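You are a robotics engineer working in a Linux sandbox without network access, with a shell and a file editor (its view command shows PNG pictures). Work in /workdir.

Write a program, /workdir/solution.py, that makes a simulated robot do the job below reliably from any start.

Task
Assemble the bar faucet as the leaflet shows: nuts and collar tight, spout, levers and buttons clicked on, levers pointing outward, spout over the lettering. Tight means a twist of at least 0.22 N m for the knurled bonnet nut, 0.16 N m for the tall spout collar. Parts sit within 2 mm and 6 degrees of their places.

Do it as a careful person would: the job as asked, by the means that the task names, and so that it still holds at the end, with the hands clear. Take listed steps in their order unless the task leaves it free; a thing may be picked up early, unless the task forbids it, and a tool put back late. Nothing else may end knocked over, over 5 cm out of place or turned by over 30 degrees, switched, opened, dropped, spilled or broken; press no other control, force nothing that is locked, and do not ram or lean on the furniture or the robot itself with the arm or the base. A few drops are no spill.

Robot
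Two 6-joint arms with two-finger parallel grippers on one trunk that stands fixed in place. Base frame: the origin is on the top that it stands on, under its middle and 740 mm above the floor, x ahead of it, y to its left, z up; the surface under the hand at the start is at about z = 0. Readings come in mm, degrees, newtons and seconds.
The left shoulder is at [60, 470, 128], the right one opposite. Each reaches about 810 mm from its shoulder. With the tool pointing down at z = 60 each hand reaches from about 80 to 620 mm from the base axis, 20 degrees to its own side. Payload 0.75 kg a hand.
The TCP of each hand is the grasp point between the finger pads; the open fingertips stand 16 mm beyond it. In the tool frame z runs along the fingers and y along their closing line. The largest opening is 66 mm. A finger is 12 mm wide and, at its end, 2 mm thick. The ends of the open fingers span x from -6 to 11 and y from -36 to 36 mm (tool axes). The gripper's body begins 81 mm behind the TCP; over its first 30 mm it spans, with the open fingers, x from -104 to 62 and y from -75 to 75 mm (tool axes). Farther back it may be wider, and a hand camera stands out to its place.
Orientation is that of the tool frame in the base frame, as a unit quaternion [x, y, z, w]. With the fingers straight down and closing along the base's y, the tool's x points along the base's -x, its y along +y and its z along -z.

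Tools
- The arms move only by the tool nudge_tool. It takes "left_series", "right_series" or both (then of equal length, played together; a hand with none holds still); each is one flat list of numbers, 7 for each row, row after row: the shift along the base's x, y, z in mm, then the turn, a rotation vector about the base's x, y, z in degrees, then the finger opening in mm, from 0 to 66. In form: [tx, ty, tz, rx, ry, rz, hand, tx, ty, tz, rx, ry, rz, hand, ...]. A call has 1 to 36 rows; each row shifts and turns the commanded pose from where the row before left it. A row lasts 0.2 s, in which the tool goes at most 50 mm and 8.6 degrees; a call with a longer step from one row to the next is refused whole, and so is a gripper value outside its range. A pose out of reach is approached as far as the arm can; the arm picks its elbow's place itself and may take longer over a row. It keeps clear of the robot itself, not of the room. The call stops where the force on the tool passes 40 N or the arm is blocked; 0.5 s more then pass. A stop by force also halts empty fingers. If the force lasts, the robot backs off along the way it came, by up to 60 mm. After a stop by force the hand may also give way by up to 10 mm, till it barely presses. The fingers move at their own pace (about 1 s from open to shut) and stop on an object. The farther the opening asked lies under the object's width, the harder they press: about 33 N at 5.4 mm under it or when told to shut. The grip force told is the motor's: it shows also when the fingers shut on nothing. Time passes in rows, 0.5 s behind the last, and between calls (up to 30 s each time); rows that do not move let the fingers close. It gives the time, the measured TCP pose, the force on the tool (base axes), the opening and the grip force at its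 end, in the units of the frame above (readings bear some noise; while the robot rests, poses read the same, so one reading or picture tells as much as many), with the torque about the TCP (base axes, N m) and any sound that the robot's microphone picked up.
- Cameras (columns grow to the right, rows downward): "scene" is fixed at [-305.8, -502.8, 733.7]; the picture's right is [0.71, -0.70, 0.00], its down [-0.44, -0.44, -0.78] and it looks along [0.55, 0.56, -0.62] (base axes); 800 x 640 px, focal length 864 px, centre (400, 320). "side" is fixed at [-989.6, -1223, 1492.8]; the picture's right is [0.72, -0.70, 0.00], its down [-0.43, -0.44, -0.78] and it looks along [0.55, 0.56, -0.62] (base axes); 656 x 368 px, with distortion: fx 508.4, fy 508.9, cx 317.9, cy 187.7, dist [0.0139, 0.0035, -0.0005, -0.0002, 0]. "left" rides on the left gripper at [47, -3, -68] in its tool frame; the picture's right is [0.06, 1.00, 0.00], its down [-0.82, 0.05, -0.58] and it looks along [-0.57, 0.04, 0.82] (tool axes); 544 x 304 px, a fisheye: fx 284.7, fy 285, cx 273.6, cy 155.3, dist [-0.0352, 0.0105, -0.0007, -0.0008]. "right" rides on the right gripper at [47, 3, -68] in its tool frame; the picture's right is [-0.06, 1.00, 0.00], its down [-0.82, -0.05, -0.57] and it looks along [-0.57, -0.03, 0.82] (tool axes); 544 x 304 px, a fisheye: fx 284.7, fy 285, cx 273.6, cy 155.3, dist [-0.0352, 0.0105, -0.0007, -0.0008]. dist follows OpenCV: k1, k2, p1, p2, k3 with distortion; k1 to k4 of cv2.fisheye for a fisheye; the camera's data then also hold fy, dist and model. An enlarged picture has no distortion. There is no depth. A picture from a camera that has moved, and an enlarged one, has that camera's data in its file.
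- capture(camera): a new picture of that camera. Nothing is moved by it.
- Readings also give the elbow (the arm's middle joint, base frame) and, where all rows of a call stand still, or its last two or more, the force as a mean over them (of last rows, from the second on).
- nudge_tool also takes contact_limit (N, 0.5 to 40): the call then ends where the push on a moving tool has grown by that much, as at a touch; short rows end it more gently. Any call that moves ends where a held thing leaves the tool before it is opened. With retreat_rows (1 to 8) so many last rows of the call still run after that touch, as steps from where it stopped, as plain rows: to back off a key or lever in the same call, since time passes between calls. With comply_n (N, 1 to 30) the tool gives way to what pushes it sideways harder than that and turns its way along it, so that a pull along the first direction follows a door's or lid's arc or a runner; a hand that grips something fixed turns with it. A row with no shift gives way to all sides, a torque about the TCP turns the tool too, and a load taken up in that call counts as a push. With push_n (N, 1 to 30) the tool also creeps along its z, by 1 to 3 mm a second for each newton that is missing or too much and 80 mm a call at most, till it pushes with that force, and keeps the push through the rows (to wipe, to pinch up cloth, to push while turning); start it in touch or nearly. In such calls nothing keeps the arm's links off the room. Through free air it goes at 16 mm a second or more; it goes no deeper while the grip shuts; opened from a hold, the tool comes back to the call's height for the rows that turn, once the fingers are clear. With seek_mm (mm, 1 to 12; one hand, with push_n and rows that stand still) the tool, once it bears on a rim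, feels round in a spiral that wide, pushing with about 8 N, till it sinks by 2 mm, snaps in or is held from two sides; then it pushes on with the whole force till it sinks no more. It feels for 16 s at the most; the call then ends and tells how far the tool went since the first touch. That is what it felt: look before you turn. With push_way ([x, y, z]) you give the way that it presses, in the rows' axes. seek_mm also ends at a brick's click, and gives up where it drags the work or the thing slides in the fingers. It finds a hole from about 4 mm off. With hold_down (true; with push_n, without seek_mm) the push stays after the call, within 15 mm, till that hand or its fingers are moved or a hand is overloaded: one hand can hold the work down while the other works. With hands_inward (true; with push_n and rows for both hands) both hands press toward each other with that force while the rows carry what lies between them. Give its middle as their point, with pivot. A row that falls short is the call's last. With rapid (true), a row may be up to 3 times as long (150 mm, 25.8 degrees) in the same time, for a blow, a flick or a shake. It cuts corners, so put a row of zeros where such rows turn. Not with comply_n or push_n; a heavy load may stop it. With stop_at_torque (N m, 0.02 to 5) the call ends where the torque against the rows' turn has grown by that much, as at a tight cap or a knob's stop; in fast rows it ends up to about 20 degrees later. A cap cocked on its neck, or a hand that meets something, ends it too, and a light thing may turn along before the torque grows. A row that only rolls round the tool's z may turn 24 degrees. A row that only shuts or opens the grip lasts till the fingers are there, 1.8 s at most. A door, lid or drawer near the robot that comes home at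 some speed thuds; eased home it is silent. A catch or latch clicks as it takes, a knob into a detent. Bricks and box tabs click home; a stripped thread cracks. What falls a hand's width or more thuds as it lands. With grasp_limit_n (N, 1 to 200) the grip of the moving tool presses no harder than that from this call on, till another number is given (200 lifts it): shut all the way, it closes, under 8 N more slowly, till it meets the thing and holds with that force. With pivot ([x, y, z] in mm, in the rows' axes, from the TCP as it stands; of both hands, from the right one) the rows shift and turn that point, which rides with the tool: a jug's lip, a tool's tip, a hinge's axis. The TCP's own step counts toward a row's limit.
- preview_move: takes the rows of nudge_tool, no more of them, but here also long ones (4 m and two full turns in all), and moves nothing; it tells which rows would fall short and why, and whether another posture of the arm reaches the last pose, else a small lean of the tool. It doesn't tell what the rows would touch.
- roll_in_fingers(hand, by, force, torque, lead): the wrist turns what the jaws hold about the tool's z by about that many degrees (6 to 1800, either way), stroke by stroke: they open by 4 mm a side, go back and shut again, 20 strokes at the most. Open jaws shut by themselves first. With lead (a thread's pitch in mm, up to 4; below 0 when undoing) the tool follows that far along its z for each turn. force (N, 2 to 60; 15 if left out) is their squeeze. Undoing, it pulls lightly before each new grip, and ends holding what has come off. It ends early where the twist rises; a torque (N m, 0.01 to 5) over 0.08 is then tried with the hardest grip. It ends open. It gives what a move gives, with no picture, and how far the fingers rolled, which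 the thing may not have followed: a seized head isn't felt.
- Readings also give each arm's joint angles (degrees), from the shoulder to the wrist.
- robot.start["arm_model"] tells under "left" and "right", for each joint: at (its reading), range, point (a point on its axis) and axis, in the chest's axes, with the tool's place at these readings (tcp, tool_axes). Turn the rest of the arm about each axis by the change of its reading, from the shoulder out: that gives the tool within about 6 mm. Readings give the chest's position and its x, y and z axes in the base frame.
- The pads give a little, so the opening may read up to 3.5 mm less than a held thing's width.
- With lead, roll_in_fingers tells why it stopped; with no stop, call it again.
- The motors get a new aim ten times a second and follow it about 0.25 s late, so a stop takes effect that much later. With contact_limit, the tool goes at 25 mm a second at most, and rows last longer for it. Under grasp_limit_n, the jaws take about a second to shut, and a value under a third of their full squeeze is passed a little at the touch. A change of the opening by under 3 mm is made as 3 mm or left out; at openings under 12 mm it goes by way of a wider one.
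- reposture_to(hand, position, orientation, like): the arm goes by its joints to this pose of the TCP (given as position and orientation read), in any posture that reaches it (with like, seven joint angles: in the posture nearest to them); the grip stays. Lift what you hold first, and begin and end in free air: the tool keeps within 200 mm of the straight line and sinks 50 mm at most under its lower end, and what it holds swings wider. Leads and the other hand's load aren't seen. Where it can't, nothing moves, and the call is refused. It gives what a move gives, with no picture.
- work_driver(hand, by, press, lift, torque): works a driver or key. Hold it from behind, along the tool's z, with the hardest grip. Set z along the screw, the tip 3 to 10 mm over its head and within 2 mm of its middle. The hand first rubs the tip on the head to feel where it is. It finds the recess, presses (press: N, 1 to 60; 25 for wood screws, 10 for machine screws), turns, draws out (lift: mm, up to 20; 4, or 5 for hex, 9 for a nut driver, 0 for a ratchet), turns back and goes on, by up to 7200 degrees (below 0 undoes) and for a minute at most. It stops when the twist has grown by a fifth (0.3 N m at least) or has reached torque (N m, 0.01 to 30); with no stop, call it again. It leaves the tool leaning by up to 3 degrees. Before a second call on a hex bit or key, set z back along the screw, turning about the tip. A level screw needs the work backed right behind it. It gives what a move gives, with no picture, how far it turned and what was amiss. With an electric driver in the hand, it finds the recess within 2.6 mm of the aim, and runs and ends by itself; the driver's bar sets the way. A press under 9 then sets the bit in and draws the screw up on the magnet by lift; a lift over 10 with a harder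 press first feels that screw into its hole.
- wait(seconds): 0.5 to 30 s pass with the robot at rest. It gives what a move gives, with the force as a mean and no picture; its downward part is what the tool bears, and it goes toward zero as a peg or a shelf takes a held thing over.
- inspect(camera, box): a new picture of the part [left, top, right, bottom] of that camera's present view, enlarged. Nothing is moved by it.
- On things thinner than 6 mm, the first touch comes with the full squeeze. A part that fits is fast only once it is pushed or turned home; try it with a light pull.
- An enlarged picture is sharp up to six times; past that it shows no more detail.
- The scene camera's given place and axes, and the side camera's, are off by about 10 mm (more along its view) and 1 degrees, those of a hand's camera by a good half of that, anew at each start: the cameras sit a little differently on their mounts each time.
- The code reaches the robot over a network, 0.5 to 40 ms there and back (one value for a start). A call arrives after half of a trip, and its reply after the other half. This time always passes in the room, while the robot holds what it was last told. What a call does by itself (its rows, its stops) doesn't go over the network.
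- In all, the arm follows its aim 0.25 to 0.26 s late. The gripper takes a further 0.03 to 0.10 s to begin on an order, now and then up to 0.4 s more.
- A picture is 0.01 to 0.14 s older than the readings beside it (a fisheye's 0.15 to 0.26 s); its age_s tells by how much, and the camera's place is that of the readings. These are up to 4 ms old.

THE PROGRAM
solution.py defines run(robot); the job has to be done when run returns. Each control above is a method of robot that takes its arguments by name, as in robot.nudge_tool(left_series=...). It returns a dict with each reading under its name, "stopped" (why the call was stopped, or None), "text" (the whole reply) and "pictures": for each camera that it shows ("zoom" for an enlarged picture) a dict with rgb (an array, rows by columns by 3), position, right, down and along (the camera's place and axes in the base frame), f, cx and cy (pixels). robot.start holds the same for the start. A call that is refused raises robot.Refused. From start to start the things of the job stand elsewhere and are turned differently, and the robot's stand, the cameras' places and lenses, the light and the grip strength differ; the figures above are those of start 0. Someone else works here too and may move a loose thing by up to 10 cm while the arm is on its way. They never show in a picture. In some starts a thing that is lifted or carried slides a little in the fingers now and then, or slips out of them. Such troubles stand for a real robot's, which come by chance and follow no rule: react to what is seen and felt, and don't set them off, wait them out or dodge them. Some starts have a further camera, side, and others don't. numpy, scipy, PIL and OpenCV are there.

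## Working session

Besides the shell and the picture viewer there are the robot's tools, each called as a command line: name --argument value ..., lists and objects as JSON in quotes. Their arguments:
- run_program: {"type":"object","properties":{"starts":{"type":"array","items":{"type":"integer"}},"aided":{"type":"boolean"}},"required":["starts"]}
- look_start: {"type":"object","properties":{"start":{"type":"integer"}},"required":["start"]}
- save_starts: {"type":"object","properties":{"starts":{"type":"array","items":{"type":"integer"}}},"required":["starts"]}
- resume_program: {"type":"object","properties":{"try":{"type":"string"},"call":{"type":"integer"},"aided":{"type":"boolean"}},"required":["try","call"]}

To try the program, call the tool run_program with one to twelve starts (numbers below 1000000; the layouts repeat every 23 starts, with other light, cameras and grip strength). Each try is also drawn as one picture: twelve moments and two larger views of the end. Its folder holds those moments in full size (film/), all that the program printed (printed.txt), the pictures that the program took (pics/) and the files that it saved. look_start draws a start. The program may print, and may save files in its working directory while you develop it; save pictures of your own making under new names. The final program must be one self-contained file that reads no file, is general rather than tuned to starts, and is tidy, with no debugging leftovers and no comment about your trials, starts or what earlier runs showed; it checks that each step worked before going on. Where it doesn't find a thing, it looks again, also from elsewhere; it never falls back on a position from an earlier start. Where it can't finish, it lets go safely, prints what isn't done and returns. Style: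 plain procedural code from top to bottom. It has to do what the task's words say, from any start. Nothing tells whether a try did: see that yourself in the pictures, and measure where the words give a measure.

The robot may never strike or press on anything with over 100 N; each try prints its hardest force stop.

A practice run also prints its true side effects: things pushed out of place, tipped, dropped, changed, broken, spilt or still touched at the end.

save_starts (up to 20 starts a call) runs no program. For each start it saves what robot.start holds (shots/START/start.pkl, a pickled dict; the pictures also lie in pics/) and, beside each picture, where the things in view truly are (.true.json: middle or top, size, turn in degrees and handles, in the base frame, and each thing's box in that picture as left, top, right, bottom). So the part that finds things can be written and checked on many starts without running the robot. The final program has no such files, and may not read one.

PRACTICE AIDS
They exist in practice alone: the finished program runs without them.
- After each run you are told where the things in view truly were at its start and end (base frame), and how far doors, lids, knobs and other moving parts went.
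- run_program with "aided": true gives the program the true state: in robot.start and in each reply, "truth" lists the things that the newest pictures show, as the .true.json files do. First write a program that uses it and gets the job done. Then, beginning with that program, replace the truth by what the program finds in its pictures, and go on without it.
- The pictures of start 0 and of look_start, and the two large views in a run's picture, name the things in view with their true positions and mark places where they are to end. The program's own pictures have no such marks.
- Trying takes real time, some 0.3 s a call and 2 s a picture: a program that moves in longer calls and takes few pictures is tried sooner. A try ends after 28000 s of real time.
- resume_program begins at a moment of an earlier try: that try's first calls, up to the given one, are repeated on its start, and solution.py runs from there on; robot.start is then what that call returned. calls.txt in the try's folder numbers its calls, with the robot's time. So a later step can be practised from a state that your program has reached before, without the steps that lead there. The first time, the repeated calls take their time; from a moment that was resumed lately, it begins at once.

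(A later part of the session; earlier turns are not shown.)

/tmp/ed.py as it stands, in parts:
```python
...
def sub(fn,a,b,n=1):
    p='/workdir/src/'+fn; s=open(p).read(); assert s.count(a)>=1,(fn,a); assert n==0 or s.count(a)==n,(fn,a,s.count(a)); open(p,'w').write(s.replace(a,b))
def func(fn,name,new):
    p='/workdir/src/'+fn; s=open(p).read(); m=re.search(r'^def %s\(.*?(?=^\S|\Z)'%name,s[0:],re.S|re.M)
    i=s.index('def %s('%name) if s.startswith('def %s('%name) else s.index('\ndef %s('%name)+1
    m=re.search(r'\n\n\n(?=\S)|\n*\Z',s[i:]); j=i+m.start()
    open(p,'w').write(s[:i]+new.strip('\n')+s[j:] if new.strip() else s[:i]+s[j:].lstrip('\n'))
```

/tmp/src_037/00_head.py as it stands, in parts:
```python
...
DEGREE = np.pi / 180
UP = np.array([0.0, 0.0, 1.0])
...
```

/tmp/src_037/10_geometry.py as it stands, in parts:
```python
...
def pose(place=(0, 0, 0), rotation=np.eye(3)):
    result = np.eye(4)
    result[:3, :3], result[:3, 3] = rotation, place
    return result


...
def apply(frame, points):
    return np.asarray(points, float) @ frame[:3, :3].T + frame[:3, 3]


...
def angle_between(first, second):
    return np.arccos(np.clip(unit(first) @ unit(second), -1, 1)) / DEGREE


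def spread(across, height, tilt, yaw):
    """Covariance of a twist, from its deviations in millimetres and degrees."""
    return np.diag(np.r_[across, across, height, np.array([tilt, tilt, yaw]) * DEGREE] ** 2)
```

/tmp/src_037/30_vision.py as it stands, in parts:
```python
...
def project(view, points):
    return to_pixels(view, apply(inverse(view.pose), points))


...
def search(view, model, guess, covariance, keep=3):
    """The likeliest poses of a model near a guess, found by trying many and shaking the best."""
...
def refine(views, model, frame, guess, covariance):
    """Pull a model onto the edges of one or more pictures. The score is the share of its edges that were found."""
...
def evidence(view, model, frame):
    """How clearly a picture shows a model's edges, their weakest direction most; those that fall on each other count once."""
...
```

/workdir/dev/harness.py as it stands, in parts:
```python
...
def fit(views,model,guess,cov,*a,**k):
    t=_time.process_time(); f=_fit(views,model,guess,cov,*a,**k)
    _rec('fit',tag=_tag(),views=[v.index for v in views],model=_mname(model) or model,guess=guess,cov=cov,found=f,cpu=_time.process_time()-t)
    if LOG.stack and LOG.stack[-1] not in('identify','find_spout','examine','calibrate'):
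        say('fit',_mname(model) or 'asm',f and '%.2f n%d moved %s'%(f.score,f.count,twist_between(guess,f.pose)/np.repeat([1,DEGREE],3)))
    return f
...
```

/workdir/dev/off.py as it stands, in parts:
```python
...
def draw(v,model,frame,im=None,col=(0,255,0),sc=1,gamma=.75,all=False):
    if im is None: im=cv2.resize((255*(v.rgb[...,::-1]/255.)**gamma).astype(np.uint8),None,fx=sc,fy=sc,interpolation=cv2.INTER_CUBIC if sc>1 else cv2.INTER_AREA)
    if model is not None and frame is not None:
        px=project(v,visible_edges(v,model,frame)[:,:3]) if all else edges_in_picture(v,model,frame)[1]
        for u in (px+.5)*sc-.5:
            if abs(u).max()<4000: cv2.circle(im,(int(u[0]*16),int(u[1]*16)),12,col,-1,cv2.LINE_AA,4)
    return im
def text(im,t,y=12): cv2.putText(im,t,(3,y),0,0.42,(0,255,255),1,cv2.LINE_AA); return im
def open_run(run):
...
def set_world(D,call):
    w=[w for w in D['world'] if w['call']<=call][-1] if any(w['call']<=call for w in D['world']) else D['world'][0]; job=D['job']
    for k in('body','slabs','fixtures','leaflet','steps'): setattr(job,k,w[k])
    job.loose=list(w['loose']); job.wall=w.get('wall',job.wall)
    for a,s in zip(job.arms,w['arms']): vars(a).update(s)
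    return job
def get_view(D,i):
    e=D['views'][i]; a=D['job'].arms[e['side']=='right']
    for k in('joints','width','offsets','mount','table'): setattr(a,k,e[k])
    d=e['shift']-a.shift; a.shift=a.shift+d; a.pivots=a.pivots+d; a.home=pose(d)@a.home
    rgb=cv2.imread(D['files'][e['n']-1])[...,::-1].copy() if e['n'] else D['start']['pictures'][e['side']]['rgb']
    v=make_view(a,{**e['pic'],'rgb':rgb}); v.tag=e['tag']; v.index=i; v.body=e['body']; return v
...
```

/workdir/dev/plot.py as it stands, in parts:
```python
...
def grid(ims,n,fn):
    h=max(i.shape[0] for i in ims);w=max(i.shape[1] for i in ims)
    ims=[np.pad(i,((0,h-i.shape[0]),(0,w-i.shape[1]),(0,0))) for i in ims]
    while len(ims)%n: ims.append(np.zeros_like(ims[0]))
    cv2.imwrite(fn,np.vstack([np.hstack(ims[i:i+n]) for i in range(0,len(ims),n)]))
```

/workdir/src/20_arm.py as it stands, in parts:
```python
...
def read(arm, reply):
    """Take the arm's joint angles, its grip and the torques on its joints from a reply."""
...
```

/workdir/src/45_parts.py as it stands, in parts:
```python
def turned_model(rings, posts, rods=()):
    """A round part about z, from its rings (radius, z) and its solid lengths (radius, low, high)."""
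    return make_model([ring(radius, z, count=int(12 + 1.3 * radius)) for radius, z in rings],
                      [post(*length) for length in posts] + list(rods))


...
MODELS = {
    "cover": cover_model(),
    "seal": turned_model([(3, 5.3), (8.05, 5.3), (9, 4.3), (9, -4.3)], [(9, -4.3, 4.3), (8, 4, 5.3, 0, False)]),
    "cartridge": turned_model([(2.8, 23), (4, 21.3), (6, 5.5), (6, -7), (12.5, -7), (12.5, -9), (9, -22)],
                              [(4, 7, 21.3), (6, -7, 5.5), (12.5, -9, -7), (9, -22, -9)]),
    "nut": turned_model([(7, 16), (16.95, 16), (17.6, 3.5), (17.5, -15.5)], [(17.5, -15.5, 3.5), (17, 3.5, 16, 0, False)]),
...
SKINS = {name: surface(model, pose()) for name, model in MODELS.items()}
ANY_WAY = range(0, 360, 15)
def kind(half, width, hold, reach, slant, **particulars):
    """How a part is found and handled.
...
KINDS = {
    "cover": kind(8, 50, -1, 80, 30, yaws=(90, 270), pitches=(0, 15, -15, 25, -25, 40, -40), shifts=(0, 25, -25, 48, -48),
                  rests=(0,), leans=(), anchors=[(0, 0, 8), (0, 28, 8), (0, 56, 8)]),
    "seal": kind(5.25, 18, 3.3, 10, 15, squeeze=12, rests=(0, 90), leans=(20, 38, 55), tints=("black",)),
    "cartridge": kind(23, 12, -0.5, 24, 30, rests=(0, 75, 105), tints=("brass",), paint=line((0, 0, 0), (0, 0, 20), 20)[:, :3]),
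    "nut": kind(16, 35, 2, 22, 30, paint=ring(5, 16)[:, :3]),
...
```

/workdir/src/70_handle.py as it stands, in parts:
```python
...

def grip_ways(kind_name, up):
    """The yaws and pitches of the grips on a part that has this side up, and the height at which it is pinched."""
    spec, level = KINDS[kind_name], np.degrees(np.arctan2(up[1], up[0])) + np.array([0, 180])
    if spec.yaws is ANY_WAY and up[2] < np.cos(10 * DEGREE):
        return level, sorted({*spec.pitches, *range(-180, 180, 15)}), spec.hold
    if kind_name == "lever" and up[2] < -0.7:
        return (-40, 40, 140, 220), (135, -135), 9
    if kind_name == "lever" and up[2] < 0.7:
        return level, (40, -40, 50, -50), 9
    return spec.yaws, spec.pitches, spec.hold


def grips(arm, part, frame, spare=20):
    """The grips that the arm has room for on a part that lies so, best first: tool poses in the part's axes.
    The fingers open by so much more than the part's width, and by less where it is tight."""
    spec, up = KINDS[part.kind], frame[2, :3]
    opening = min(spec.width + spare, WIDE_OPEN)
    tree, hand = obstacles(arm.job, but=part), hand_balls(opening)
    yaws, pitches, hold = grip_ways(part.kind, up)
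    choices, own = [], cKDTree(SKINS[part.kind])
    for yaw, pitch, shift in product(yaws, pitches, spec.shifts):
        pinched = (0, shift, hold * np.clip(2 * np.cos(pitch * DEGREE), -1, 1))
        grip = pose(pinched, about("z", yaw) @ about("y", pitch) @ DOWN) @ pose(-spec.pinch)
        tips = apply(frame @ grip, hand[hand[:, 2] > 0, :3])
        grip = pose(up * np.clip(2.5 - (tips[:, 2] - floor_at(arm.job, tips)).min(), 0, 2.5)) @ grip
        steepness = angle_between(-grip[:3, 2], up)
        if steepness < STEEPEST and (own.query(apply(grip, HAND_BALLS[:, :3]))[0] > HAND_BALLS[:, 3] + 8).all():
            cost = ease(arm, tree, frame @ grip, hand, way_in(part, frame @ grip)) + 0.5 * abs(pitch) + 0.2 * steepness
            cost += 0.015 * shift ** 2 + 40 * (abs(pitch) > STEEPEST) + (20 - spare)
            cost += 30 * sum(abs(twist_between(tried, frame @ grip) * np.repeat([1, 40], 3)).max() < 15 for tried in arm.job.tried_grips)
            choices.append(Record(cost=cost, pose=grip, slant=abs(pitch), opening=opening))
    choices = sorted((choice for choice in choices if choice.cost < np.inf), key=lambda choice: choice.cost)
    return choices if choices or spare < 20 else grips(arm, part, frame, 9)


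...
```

View /workdir/m0.png

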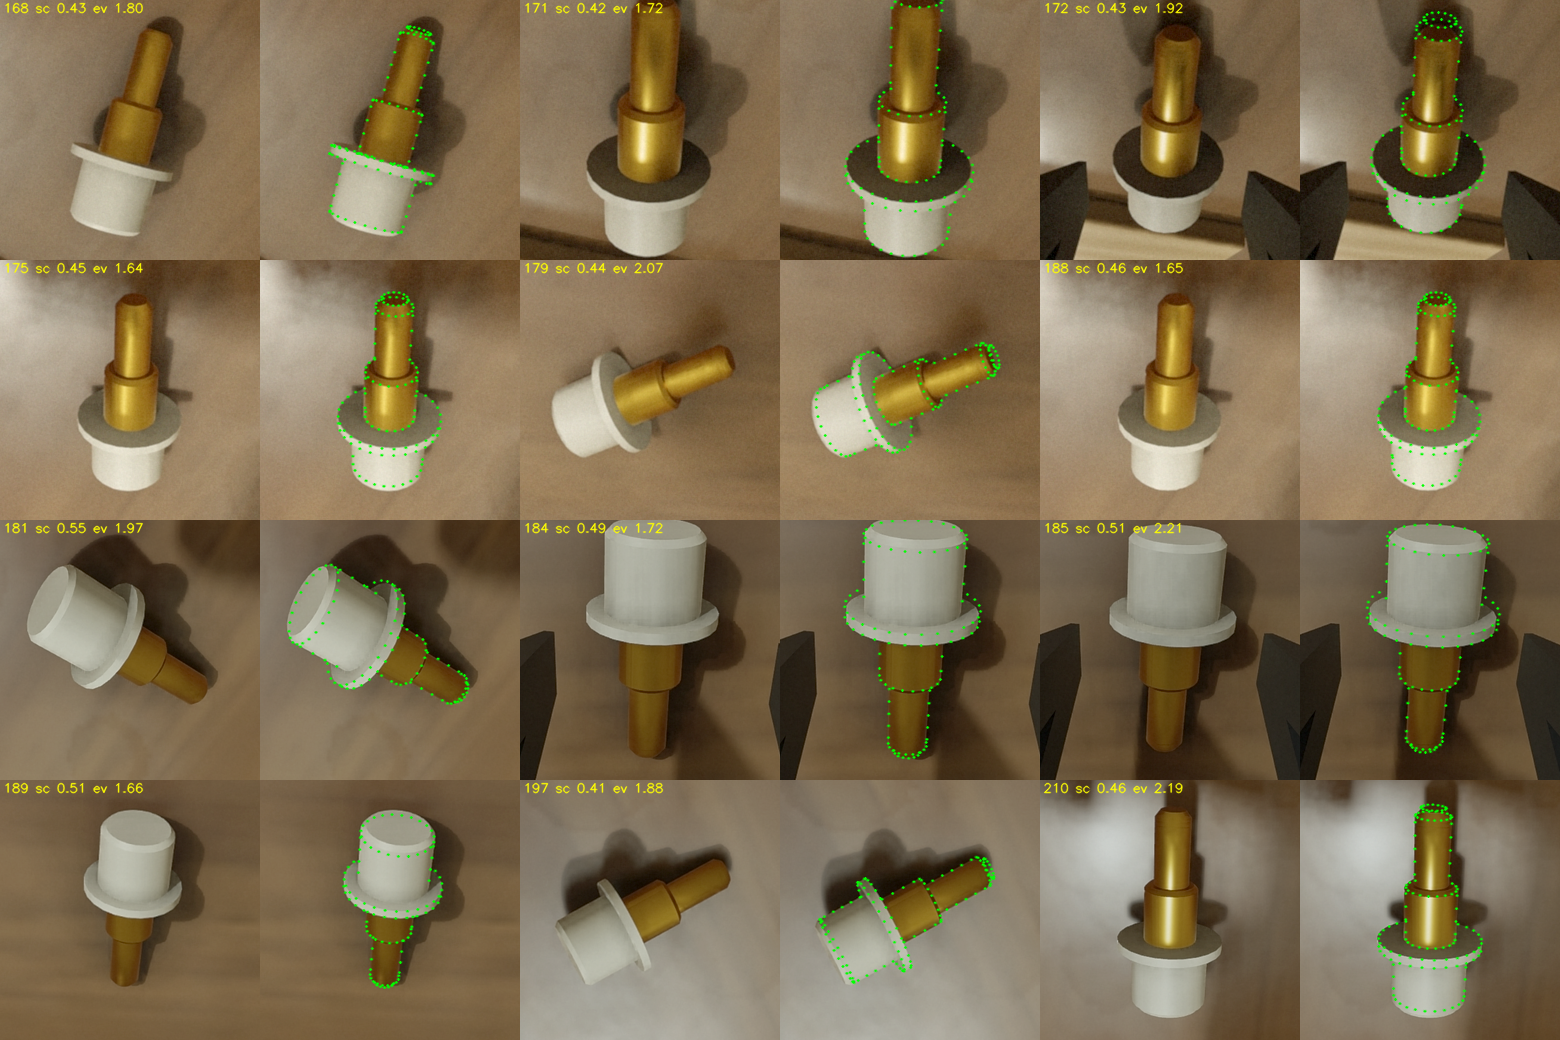

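```bash
cd /workdir && cat > dev/cfit.py <<'E'
exec(open('dev/off.py').read())
groups=[]
for run,gs in (('039_start19',[[168,171,172],[175,179,188,292,293]]),('039_start13',[[181,184,185],[197,203,206,207],[210,216,217]])):
    D=open_run(run)
    for idx in gs:
        vs=[]
        for i in idx:
            job=set_world(D,D['views'][i]['call']); vs.append(get_view(D,i))
        fs=[f for f in D['fits'] if f['views'][-1]==idx[-1] and f.get('name')=='cartridge' and f['found']]
        groups.append([vs,max(fs,key=lambda f:f['found'].score)['found'].pose])
p=dict(rt=2.8,zt=23,rs=4,zs=21.5,zb=6,rb=6,zf=-7,rf=12.5,zg=-9,rp=9,zp=-22,rq=8,zq=-23.3)
def model(p):
    q=Record(**p); return turned_model([(q.rt,q.zt),(q.rs,q.zs),(q.rs,q.zb),(q.rb,q.zb-.6),(q.rb,q.zf),(q.rf,q.zf),(q.rf,q.zg),(q.rp,q.zg),(q.rp,q.zp),(q.rq,q.zq)],[(q.rs,q.zb,q.zs),(q.rb,q.zf,q.zb-.6),(q.rf,q.zg,q.zf),(q.rp,q.zp,q.zg)])
def total(p,keep=False):
    m=model(p); s=0
    for g in groups:
        # each view gets a little freedom of its own
        f=refine(g[0],m,g[1],g[1],spread(3,3,3,3))
        if keep: g[1]=f.pose
        for v in g[0]:
            h=refine([v],m,f.pose,f.pose,spread(.5,.5,.5,.5)); s+=h.score
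    return s/sum(len(g[0]) for g in groups)
m=model(p)
for g in groups: g[1]=fit(g[0],m,g[1],spread(3,4,4,3),12,1).pose
for step in (.8,.5,.5,.3,.3,.2,.2):
    best=total(p,True); best=total(p)
    for k in p:
        if k=='zf': continue
        for d in (step,-step):
            q={**p,k:p[k]+d*(.5 if k[0]=='r' else 1)}; s=total(q)
            if s>best: best,p=s,q; break
    print(round(best,3),{k:round(v,2) for k,v in p.items()},flush=True)
for g in groups: print(g[1][:3,3],angle_between(g[1][:3,2],UP))
m=model(p); ims=[]
for g in groups:
    for v in g[0]:
        P=refine([v],m,g[1],g[1],spread(.5,.5,.5,.5)); c=project(v,P.pose[:3,3]).astype(int); x,y=np.clip(np.array(c)-150,0,544-300)
        ims.append(text(draw(v,m,P.pose)[y:y+300,x:x+300].copy(),'%d %.2f ev %.2f'%(v.index,P.score,evidence(v,m,P.pose))))
grid(ims,5,'m0.png')
E
time python dev/cfit.py
```

```text
0.527 {'rt': 2.8, 'zt': 22.2, 'rs': 4, 'zs': 20.7, 'zb': 6, 'rb': 6.4, 'zf': -7, 'rf': 12.5, 'zg': -9, 'rp': 9, 'zp': -22.8, 'rq': 8.4, 'zq': -22.5}
0.544 {'rt': 2.8, 'zt': 22.2, 'rs': 4, 'zs': 20.7, 'zb': 5.5, 'rb': 6.15, 'zf': -7, 'rf': 12.5, 'zg': -9, 'rp': 9.25, 'zp': -22.8, 'rq': 8.4, 'zq': -22.5}
0.544 {'rt': 2.8, 'zt': 22.2, 'rs': 4, 'zs': 20.7, 'zb': 5.5, 'rb': 6.15, 'zf': -7, 'rf': 12.5, 'zg': -9, 'rp': 9.25, 'zp': -22.8, 'rq': 8.4, 'zq': -22.5}
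0.575 {'rt': 2.8, 'zt': 22.2, 'rs': 4, 'zs': 20.7, 'zb': 5.8, 'rb': 6.3, 'zf': -7, 'rf': 12.5, 'zg': -9.3, 'rp': 9.25, 'zp': -23.1, 'rq': 8.4, 'zq': -22.5}
0.575 {'rt': 2.8, 'zt': 22.2, 'rs': 4, 'zs': 21.0, 'zb': 5.8, 'rb': 6.3, 'zf': -7, 'rf': 12.5, 'zg': -9.3, 'rp': 9.25, 'zp': -23.1, 'rq': 8.4, 'zq': -22.5}
0.58 {'rt': 2.8, 'zt': 22.2, 'rs': 4, 'zs': 20.8, 'zb': 5.6, 'rb': 6.3, 'zf': -7, 'rf': 12.5, 'zg': -9.3, 'rp': 9.15, 'zp': -23.1, 'rq': 8.4, 'zq': -22.5}
0.583 {'rt': 2.8, 'zt': 22.0, 'rs': 4, 'zs': 20.8, 'zb': 5.6, 'rb': 6.3, 'zf': -7, 'rf': 12.5, 'zg': -9.3, 'rp': 9.15, 'zp': -23.1, 'rq': 8.4, 'zq': -22.5}
[415.32 437.72   7.97] 108.2931605023811
[185.36  13.39  14.16] 75.74186065870147
[516.3  341.01  10.2 ] 107.48516196637732
[515.55 339.87   9.65] 107.28413815700571
[168.3    2.2   11.55] 89.96723122940703
real	0m19.379s
user	0m19.406s
sys	0m0.172s
```

View /workdir/m0.png

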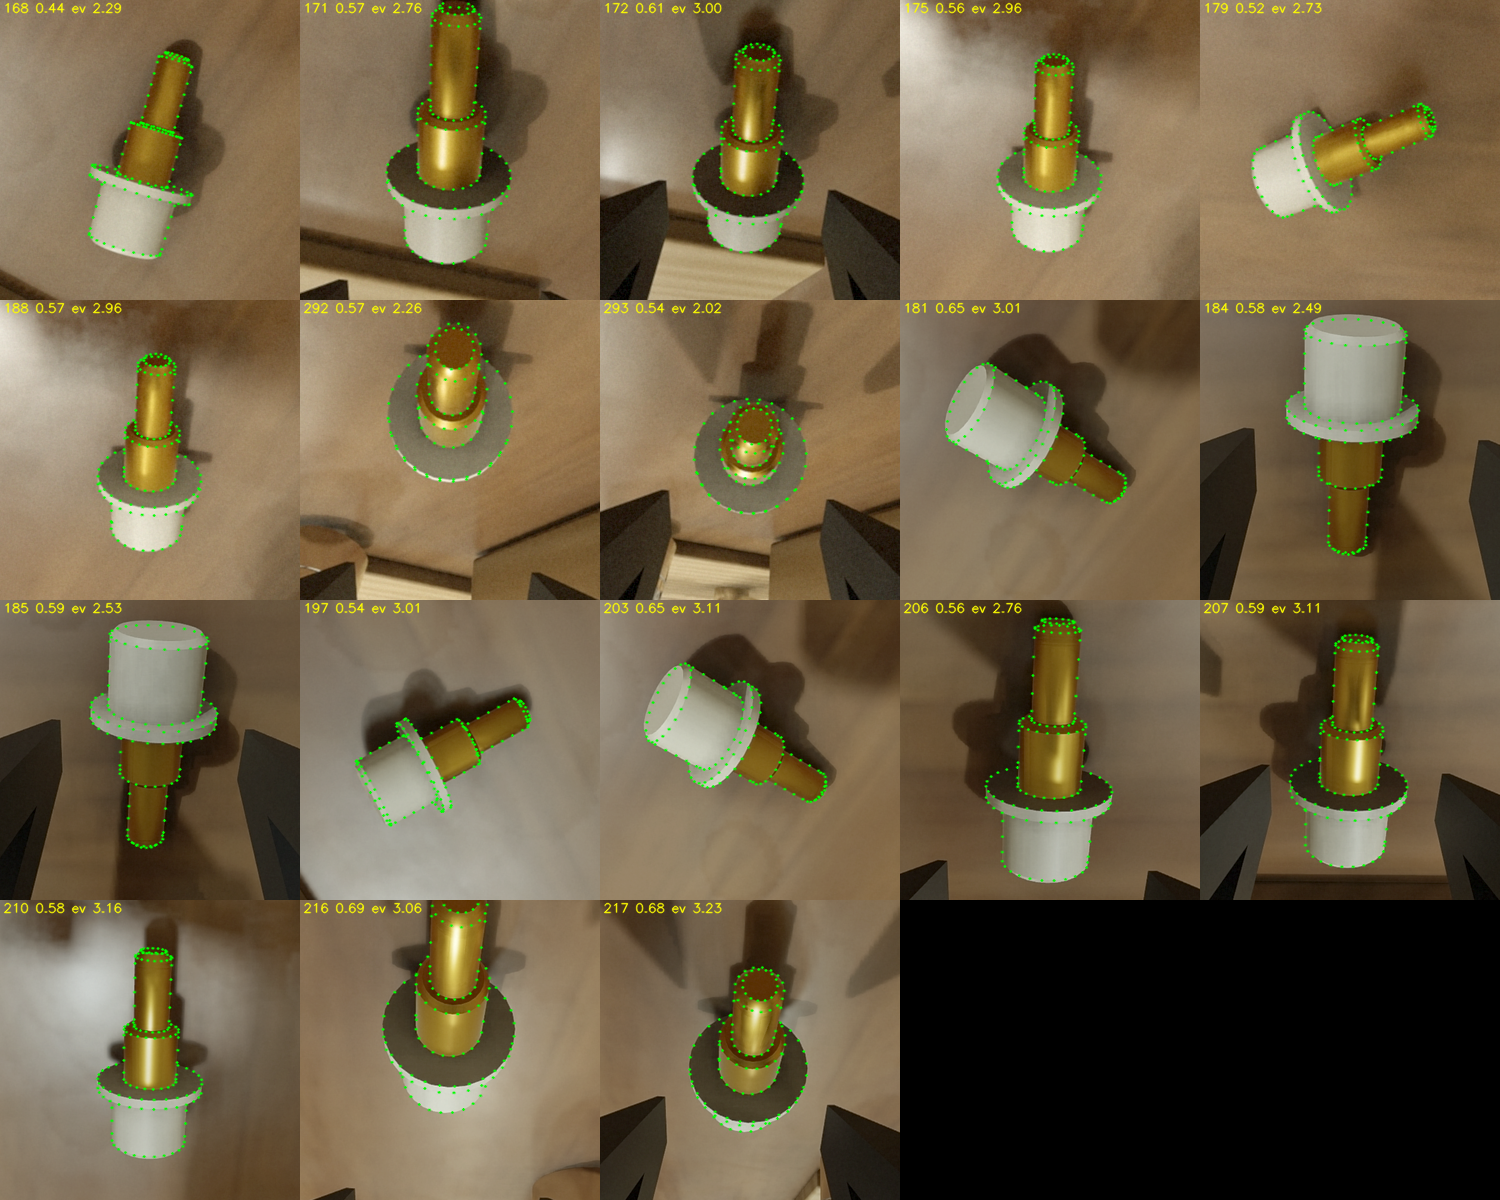

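```bash
cd /workdir && cp -r src /tmp/src_039 && python - <<'E'
exec(open('dev/ed.py').read())
sub('45_parts.py',"""turned_model([(2.8, 23), (4, 21.3), (6, 5.5), (6, -7), (12.5, -7), (12.5, -9), (9, -22)],
                              [(4, 7, 21.3), (6, -7, 5.5), (12.5, -9, -7), (9, -22, -9)]),""","""turned_model([(2.8, 23), (4, 21.8), (4, 6.7), (6.2, 6), (6.2, -6), (12.5, -6), (12.5, -8.3), (9.1, -22.1), (8, -23)],
                              [(4, 6.7, 21.8), (6.2, -6, 6), (12.5, -8.3, -6), (9.1, -22.1, -8.3)]),""")
sub('45_parts.py',"kind(23, 12, -0.5, 24, 30, rests=(0, 75, 105),","kind(23, 12, 0.5, 24, 30, rests=(0, 76, 90, 107),")
func('70_handle.py','grip_ways','''
def grip_ways(kind_name, up):
    """The yaws of the grips on a part that has this side up, and their pitches, each with the height at which it is pinched."""
    spec, level = KINDS[kind_name], np.degrees(np.arctan2(up[1], up[0])) + np.array([0, 180])
    yaws, pitches, hold = spec.yaws, spec.pitches, spec.hold
    if spec.yaws is ANY_WAY and up[2] < np.cos(10 * DEGREE):
        yaws, pitches = level, sorted({*pitches, *range(-180, 180, 15)})
    elif kind_name == "lever" and up[2] < -0.7:
        yaws, pitches, hold = (-40, 40, 140, 220), (135, -135), 9
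    elif kind_name == "lever" and up[2] < 0.7:
        yaws, pitches, hold = level, (40, -40, 50, -50), 9
    if kind_name == "cartridge":
        # Slanted fingers have to pass its flange.
        return yaws, [(pitch, np.interp(abs(pitch), (0, 30, 65, 90), (hold, 2, 2.5, 5.5))) for pitch in pitches if abs(pitch) <= 90]
    return yaws, [(pitch, hold * np.clip(2 * np.cos(pitch * DEGREE), -1, 1)) for pitch in pitches]
''')
sub('70_handle.py',"""    yaws, pitches, hold = grip_ways(part.kind, up)
    choices, own = [], cKDTree(SKINS[part.kind])
    for yaw, pitch, shift in product(yaws, pitches, spec.shifts):
        pinched = (0, shift, hold * np.clip(2 * np.cos(pitch * DEGREE), -1, 1))
        grip = pose(pinched, about""","""    choices, own = [], cKDTree(SKINS[part.kind])
    for yaw, (pitch, hold), shift in product(*grip_ways(part.kind, up), spec.shifts):
        grip = pose((0, shift, hold), about""")
E
cat > dev/ms.py <<'E'
import re,glob,sys,collections,numpy as np
T=collections.defaultdict(list)
for f in sum((sorted(glob.glob('runs/%s*/log.txt'%r)) for r in sys.argv[1:]),[]):
    for l in open(f):
        m=re.search(r'v(\d+) +-> examine \((\w*) (\w+) \[.*\] tilt (\d+) yaw \S+ m([\d.]+)',l)
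        if m: T[m[3],'up' if int(m[4])<10 else 'lean' if int(m[4])<60 else 'lying'].append((float(m[5]),f[5:16].replace('_start','/').rstrip('/'),m[1]))
for k in sorted(T): v=sorted(T[k]); print(k,len(v),'median %.1f'%np.median([x[0] for x in v]),v[:4])
E
python dev/ms.py 037 038 039; awk '/carry_out  <lever -1>/{n++} /carry_out  <button 1>/{n=100} n>=1 && n<100' runs/039_start22/log.txt | cut -c1-200 | head -90
```

```text
('button', 'up') 64 median 2.5 [(2.1, '037/26', '319'), (2.2, '037/10', '333'), (2.2, '037/9', '316'), (2.2, '039/20', '301')]
('cartridge', 'lying') 5 median 2.0 [(1.7, '039/19', '292'), (1.8, '039/19', '171'), (2.0, '039/13', '184'), (2.0, '039/13', '206')]
('cartridge', 'up') 61 median 3.0 [(2.4, '037/11', '165'), (2.5, '039/18', '175'), (2.6, '037/24', '221'), (2.6, '037/26', '194')]
('collar', 'lying') 37 median 2.7 [(2.0, '039/20', '242'), (2.1, '037/10', '255'), (2.1, '037/9', '254'), (2.2, '037/26', '254')]
('collar', 'up') 1 median 2.7 [(2.7, '039/22', '249')]
('cover', 'lean') 1 median 5.2 [(5.2, '039/18', '114')]
('cover', 'up') 25 median 6.4 [(5.0, '039/17', '113'), (5.1, '037/11', '117'), (5.2, '037/28', '126'), (5.2, '037/9', '119')]
('lever', 'lean') 1 median 3.6 [(3.6, '037/11', '292')]
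('lever', 'lying') 1 median 2.4 [(2.4, '039/22', '313')]
('lever', 'up') 49 median 3.7 [(2.2, '037/24', '328'), (2.5, '039/22', '319'), (2.6, '039/13', '315'), (2.6, '039/18', '262')]
('nut', 'lean') 5 median 4.1 [(3.7, '039/19', '307'), (4.0, '037/28', '216'), (4.1, '039/21', '191'), (4.2, '037/23', '214')]
('nut', 'lying') 1 median 1.9 [(1.9, '039/19', '326')]
('nut', 'up') 49 median 4.2 [(2.5, '037/24', '276'), (3.1, '038/25', '207'), (3.4, '039/17', '229'), (3.5, '037/29', '212')]
('seal', 'lean') 3 median 2.4 [(2.3, '037/27', '147'), (2.4, '038/50', '156'), (2.7, '037/24', '210')]
('seal', 'up') 78 median 2.5 [(1.8, '037/30', '129'), (1.8, '039/14', '164'), (1.9, '037/9', '133'), (1.9, '039/15', '147')]
#809 v279  carry_out  <lever -1>
#809 v279   fetch  <lever -1>
#809 v279    -> find 1 cpu 0.0
#809 v279    -> plan_for plan right cost -1 slant 40 place [170.  -15.   13.5] tilt 0 yaw 180 cpu 0.1
#809 v279    examine right (blue lever [ 370.  -379.3   14.5] tilt 87 yaw -25 m1.9)
#812 v280     -> identify at [ 370.  -379.3] None cpu 1.2
#812 v280  TROUBLE the lever is no longer there @ carry_out/fetch/examine/lose
#812 v280  recover  <lever -1>
#812 v280   free_hand left
#812 v280   free_hand right
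#813 v280   regain_body left
#817 v282    fit asm 0.60 n727 moved [ 0.1  0.3 -0.2 -0.  -0.  -0. ]
#817 v282  carry_out  <lever -1>
#817 v282   fetch  <lever -1>
#821 v284      -> identify at [ 364. -376.] None cpu 1.4
#822 v285      -> identify at [ 404. -332.] None cpu 0.9
#823 v286      -> identify at [ 462. -334.] None cpu 0.9
#824 v287      -> identify at [ 386. -300.] None cpu 0.8
#825 v288      -> identify at [ 354. -302.] None cpu 0.5
#828 v290      -> identify at [ 372. -380.] None cpu 1.3
#829 v291      -> identify at [ 460. -346.] None cpu 0.7
#830 v292      -> identify at [ 418. -424.] None cpu 0.4
#831 v293      -> identify at [ 392. -298.] None cpu 0.7
#832 v294      -> identify at [ 402. -318.] None cpu 0.8
#833 v295      -> identify at [ 332. -462.] None cpu 0.4
#834 v296      -> identify at [ 394. -452.] None cpu 0.5
#838 v298      -> identify at [ 378. -378.] (blue lever [ 369.4 -377.8   12.5] tilt 90 yaw -26 m2.1) cpu 1.3
#839 v299      -> identify at [ 408. -344.] None cpu 0.8
#843 v301      -> identify at [ 390. -304.] None cpu 0.7
#844 v302      -> identify at [ 458. -342.] None cpu 0.7
#845 v303      -> identify at [ 224. -346.] None cpu 0.7
#846 v304      -> identify at [ 402. -332.] None cpu 0.8
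#849 v306      -> identify at [ 460. -340.] None cpu 0.9
#849 v306    -> find 1 cpu 17.4
#849 v306    -> plan_for plan right cost -1 slant 50 place [170.  -15.   13.5] tilt 0 yaw 180 cpu 0.1
#849 v306    examine right (blue lever [ 369.4 -377.8   12.5] tilt 90 yaw -26 m2.1)
#851 v307     -> identify at [ 369.4 -377.8] (blue lever [ 369.3 -378.3   11.8] tilt 90 yaw -26 m2.4) cpu 1.2
#853 v309      -> identify at [ 460. -342.] None cpu 0.7
#854 v310      -> identify at [ 382. -350.] None cpu 0.7
#855 v311      -> identify at [ 224. -344.] None cpu 0.6
#856 v312      -> identify at [ 404. -362.] None cpu 0.7
#859 v313      fit lever 0.50 n138 moved [ 0.1 -0.5  2.7 -2.1 -1.9  0.7]
#859 v313    -> examine (blue lever [ 369.4 -378.3   13. ] tilt 89 yaw -26 m2.4) cpu 5.0
#859 v313    -> plan_for plan right cost -1 slant 50 place [170.  -15.   13.5] tilt 0 yaw 180 cpu 0.1
#859 v313    take_hold right (blue lever [ 369.4 -378.3   13. ] tilt 89 yaw -26 m2.4) grip [-1.4  6.9 19.2] sl50 open 48
#861 v314      fit lever 0.49 n121 moved [-0.1 -1.1  0.3 -0.3 -0.5 -0.2]
#865 v315      fit lever 0.47 n117 moved [-0.1  0.1 -0.   0.3  0.7 -0.4]
#868 v315    -> take_hold w 26.9 tq [-0.6 -1.1  1.9  0.1  0.1  0. ] cpu 0.3
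#868 v315    lift right
#870 v316      fit lever 0.46 n111 moved [ 0.2  0.4  0.6  0.7 -1.7  0.2]
#870 v316     -> sight_held True [10.6  0.1 15.5] z [-7.8 -0.  -6.2] cpu 0.2
#870 v316    set_down right [170.  -15.   13.5] tilt 0 yaw 180
#873 v317      fit lever 0.50 n110 moved [-0.3  0.8  1.  -5.2 -1.9  1. ]
#873 v317     -> sight_held True [ 9.3  0.2 15.6] z [-8.4  0.2 -5.5] cpu 0.3
#888 v317    -> find 1 cpu 0.0
#888 v317    -> plan_for plan right cost 18 slant 0 place False cpu 0.7
#888 v317    examine right (blue lever [170.1 -13.9  13.5] tilt 0 yaw 180 m2.4)
#890 v318     -> identify at [170.1 -13.9] (blue lever [169.8 -13.3  14.2] tilt 1 yaw 180 m2.5) cpu 1.0
#891 v319    -> examine (blue lever [169.8 -13.3  14.2] tilt 1 yaw 180 m2.5) cpu 1.2
#891 v319    -> plan_for plan right cost 18 slant 0 place False cpu 0.4
#891 v319    take_hold right (blue lever [169.8 -13.3  14.2] tilt 1 yaw 180 m2.5) grip [-3.1 -1.1 12. ] sl0 open 48
#893 v320      fit lever 0.46 n105 moved [-0.1 -0.7  0.9  0.6 -0.2  0.9]
#897 v321      fit lever 0.47 n103 moved [ 0.1  0.2 -0.1  0.1  0.1 -0.1]
#900 v321    -> take_hold w 26.9 tq [-0.1 -3.5 -3.6 -0.   0.6 -0. ] cpu 0.3
#900 v321    lift right
#902 v322      fit lever 0.52 n85 moved [ 0.3  0.1 -0.5 -0.1 -0.1 -1.5]
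#902 v322     -> sight_held True [ 3.7 -0.  13. ] z [  0.    0.1 -10. ] cpu 0.2
#902 v322   put_on right <lever -1>
#902 v322     bring_over right <lever -1>
#904 v323       fit asm 0.49 n229 moved [-0.4 -0.6  0.6 -0.2 -0.1 -0. ]
#904 v323      -> sight_body [324.2  14.6  72.1] tilt 0 yaw 2 cpu 0.1
#905 v324       fit lever 0.56 n85 moved [ 0.  -0.1  0.  -0.5  0.2  0.3]
#905 v324      -> sight_held True [ 3.8  0.  12.9] z [ -0.1   0.  -10. ] cpu 0.2
#908 v325       fit lever 0.56 n85 moved [ 0.  -0.  -0.  -0.1 -0.   0. ]
#908 v325      -> sight_held True [ 3.9 -0.  13. ] z [ -0.1  -0.  -10. ] cpu 0.2
#909 v325    -> bring_over [  0.6 -51.1  48.5] tilt 1 yaw -90 cpu 0.7
#912 v325    -> sink True [  0.2 -50.6  30.6] tilt 0 yaw -90 w 26.9 tq [-0.  -1.8 -2.  -0.2  0.3  0. ] cpu 0.0
#912 v325    leave_on right <lever -1>
#914 v325   check  <lever -1> right
#915 v326     fit asm 0.48 n626 moved [ 0.1  0.4  0.2 -0.2 -0.2  0.1]
#915 v326    -> sight_body [324.3  15.   72.3] tilt 0 yaw 2 cpu 0.1
#916 v327     fit asm 0.52 n101 moved [ 0.1 -0.   1.1  0.2 -0.1  0.2]
#916 v327    -> check_part [  0.1 -50.8  30.1] tilt 0 yaw -90 cpu 0.1
#916 v327   click_on  <lever -1>
#916 v327    stand_over  <lever -1> [ 3.5  0.  15. ] 39 0
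#918 v328      fit asm 0.54 n442 moved [-0.3 -0.2 -0.1 -0.1  0.2 -0. ]
#918 v328     -> sight_body [324.   14.7  72.1] tilt 0 yaw 2 cpu 0.1
#926 v328     !! heard: snap
#927 v328    -> press_home True tip [ -1.3 -51.7  39.7] cpu 0.0
#929 v328   check  <lever -1> right
```

```bash
cd /workdir && grep -n "nut" runs/039_start19/log.txt | grep "tilt [5-9][0-9]\|tilt 1[0-9][0-9]" | cut -c1-170; cat > dev/v2.py <<'E'
exec(open('dev/off.py').read())
ims=[]
for run,name,idx in eval(sys.argv[1]):
    D=open_run(run)
    for i in idx:
        job=set_world(D,D['views'][i]['call']); v=get_view(D,i)
        fs=[f for f in D['fits'] if f['views'][-1]==i and f.get('name')==name and f['found']]
        f=max(fs,key=lambda f:evidence(v,MODELS[name],f['found'].pose),default=None)
        im=draw(v,MODELS[name],f and f['found'].pose); S=int(sys.argv[2])
        c=project(v,apply(f['found'].pose,KINDS[name].middle)).astype(int) if f else (272,272); x,y=np.clip(np.array(c)-S//2,0,544-S)
        ims.append(text(cv2.resize(im[y:y+S,x:x+S],(375,375),interpolation=cv2.INTER_CUBIC),'%s %d %s'%(run[-2:],i,f and 'sc %.2f ev %.2f'%(f['found'].score,evidence(v,MODELS[name],f['found'].pose)))))
grid(ims,4,'m0.png')
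E
python dev/v2.py "[('039_start22','lever',[279,283,289,297,306,312,313,314]),('039_start19','nut',[323,326,327]),('039_start20','collar',[240])]" 375
```

```text
25:#114 v70     -> identify at [ 414. -398.] ( nut [ 407.1 -390.6   16.9] tilt 91 yaw 6 m2.6) cpu 0.8
62:      ( nut [ 407.1 -390.6   16.9] tilt 91 yaw 6 m2.6)
495:#673 v322    examine right ( nut [ 407.1 -390.6   16.9] tilt 91 yaw 6 m2.6)
496:#676 v323     -> identify at [ 407.1 -390.6] ( nut [ 406.4 -389.7   17.7] tilt 94 yaw 7 m1.9) cpu 0.7
499:#679 v326    -> examine ( nut [ 406.4 -389.7   17.7] tilt 94 yaw 7 m1.9) cpu 3.4
501:#679 v326    take_hold right ( nut [ 406.4 -389.7   17.7] tilt 94 yaw 7 m1.9) grip [-0.  10.8  8.2] sl45 open 55
```

View /workdir/m0.png

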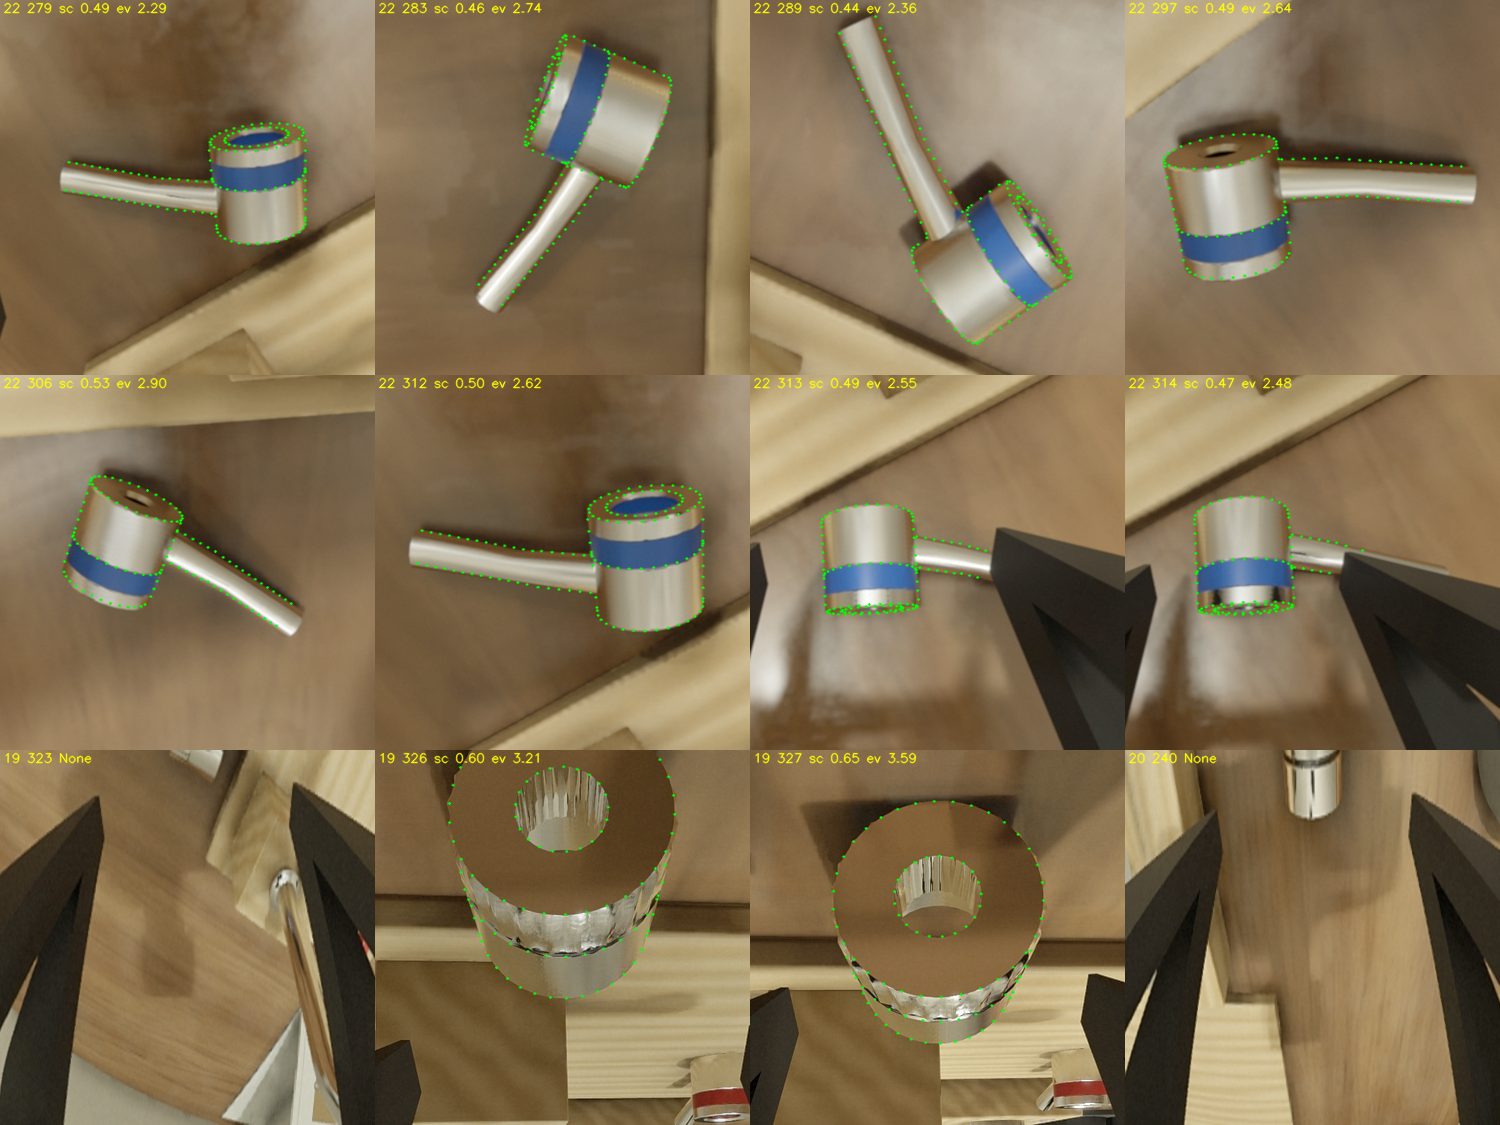

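```bash
cd /workdir && cat > dev/gather.py <<'E'
# gather zoom views with identify results: positives (kind,pose) and negatives
exec(open('dev/off.py').read())
import re
pos,neg=[],[]
for d in sorted(glob.glob('runs/03[789]_*')):
    D=open_run(d[5:])
    for l in open(d+'/log.txt'):
        m=re.search(r'v(\d+) +-> identify at \[\s*(\S+)\s+([-\d.]+)\s*\] (None|\((\w*) (\w+) .*m([\d.]+)\))',l)
        if not m: continue
        i=int(m[1])-1; fs=[f for f in D['fits'] if f['views']==[i] and f['found']]; place=np.array([float(m[2]),float(m[3]),18])
        if m[4]=='None': neg.append((d[5:],i,place,D['views'][i]['tag']))
        else:
            p=np.array([float(x) for x in re.search(r'\[([^\]]*)\] tilt',l)[1].split()])
            f=min((f for f in fs if f.get('name')==m[6]),key=lambda f:np.linalg.norm(f['found'].pose[:3,3]-p))
            pos.append((d[5:],i,place,D['views'][i]['tag'],m[6],f['found'].pose,float(m[7])))
pickle.dump((pos,neg),open('/tmp/gather.pkl','wb')); print(len(pos),len(neg))
import collections
print(collections.Counter((p[4],int(angle_between(p[5][:3,2],UP)>60),'examine' in p[3]) for p in pos))
E
python dev/gather.py
```

```text
758 1936
Counter({('seal', 0, True): 85, ('seal', 0, False): 81, ('button', 0, True): 71, ('cartridge', 0, True): 64, ('button', 0, False): 56, ('cartridge', 0, False): 54, ('nut', 0, True): 54, ('nut', 0, False): 53, ('lever', 0, False): 52, ('lever', 0, True): 50, ('collar', 1, True): 37, ('collar', 1, False): 26, ('cover', 0, False): 26, ('cover', 0, True): 26, ('cartridge', 1, False): 12, ('cartridge', 1, True): 5, ('lever', 1, False): 2, ('nut', 1, False): 1, ('nut', 1, True): 1, ('collar', 0, True): 1, ('lever', 1, True): 1})
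```

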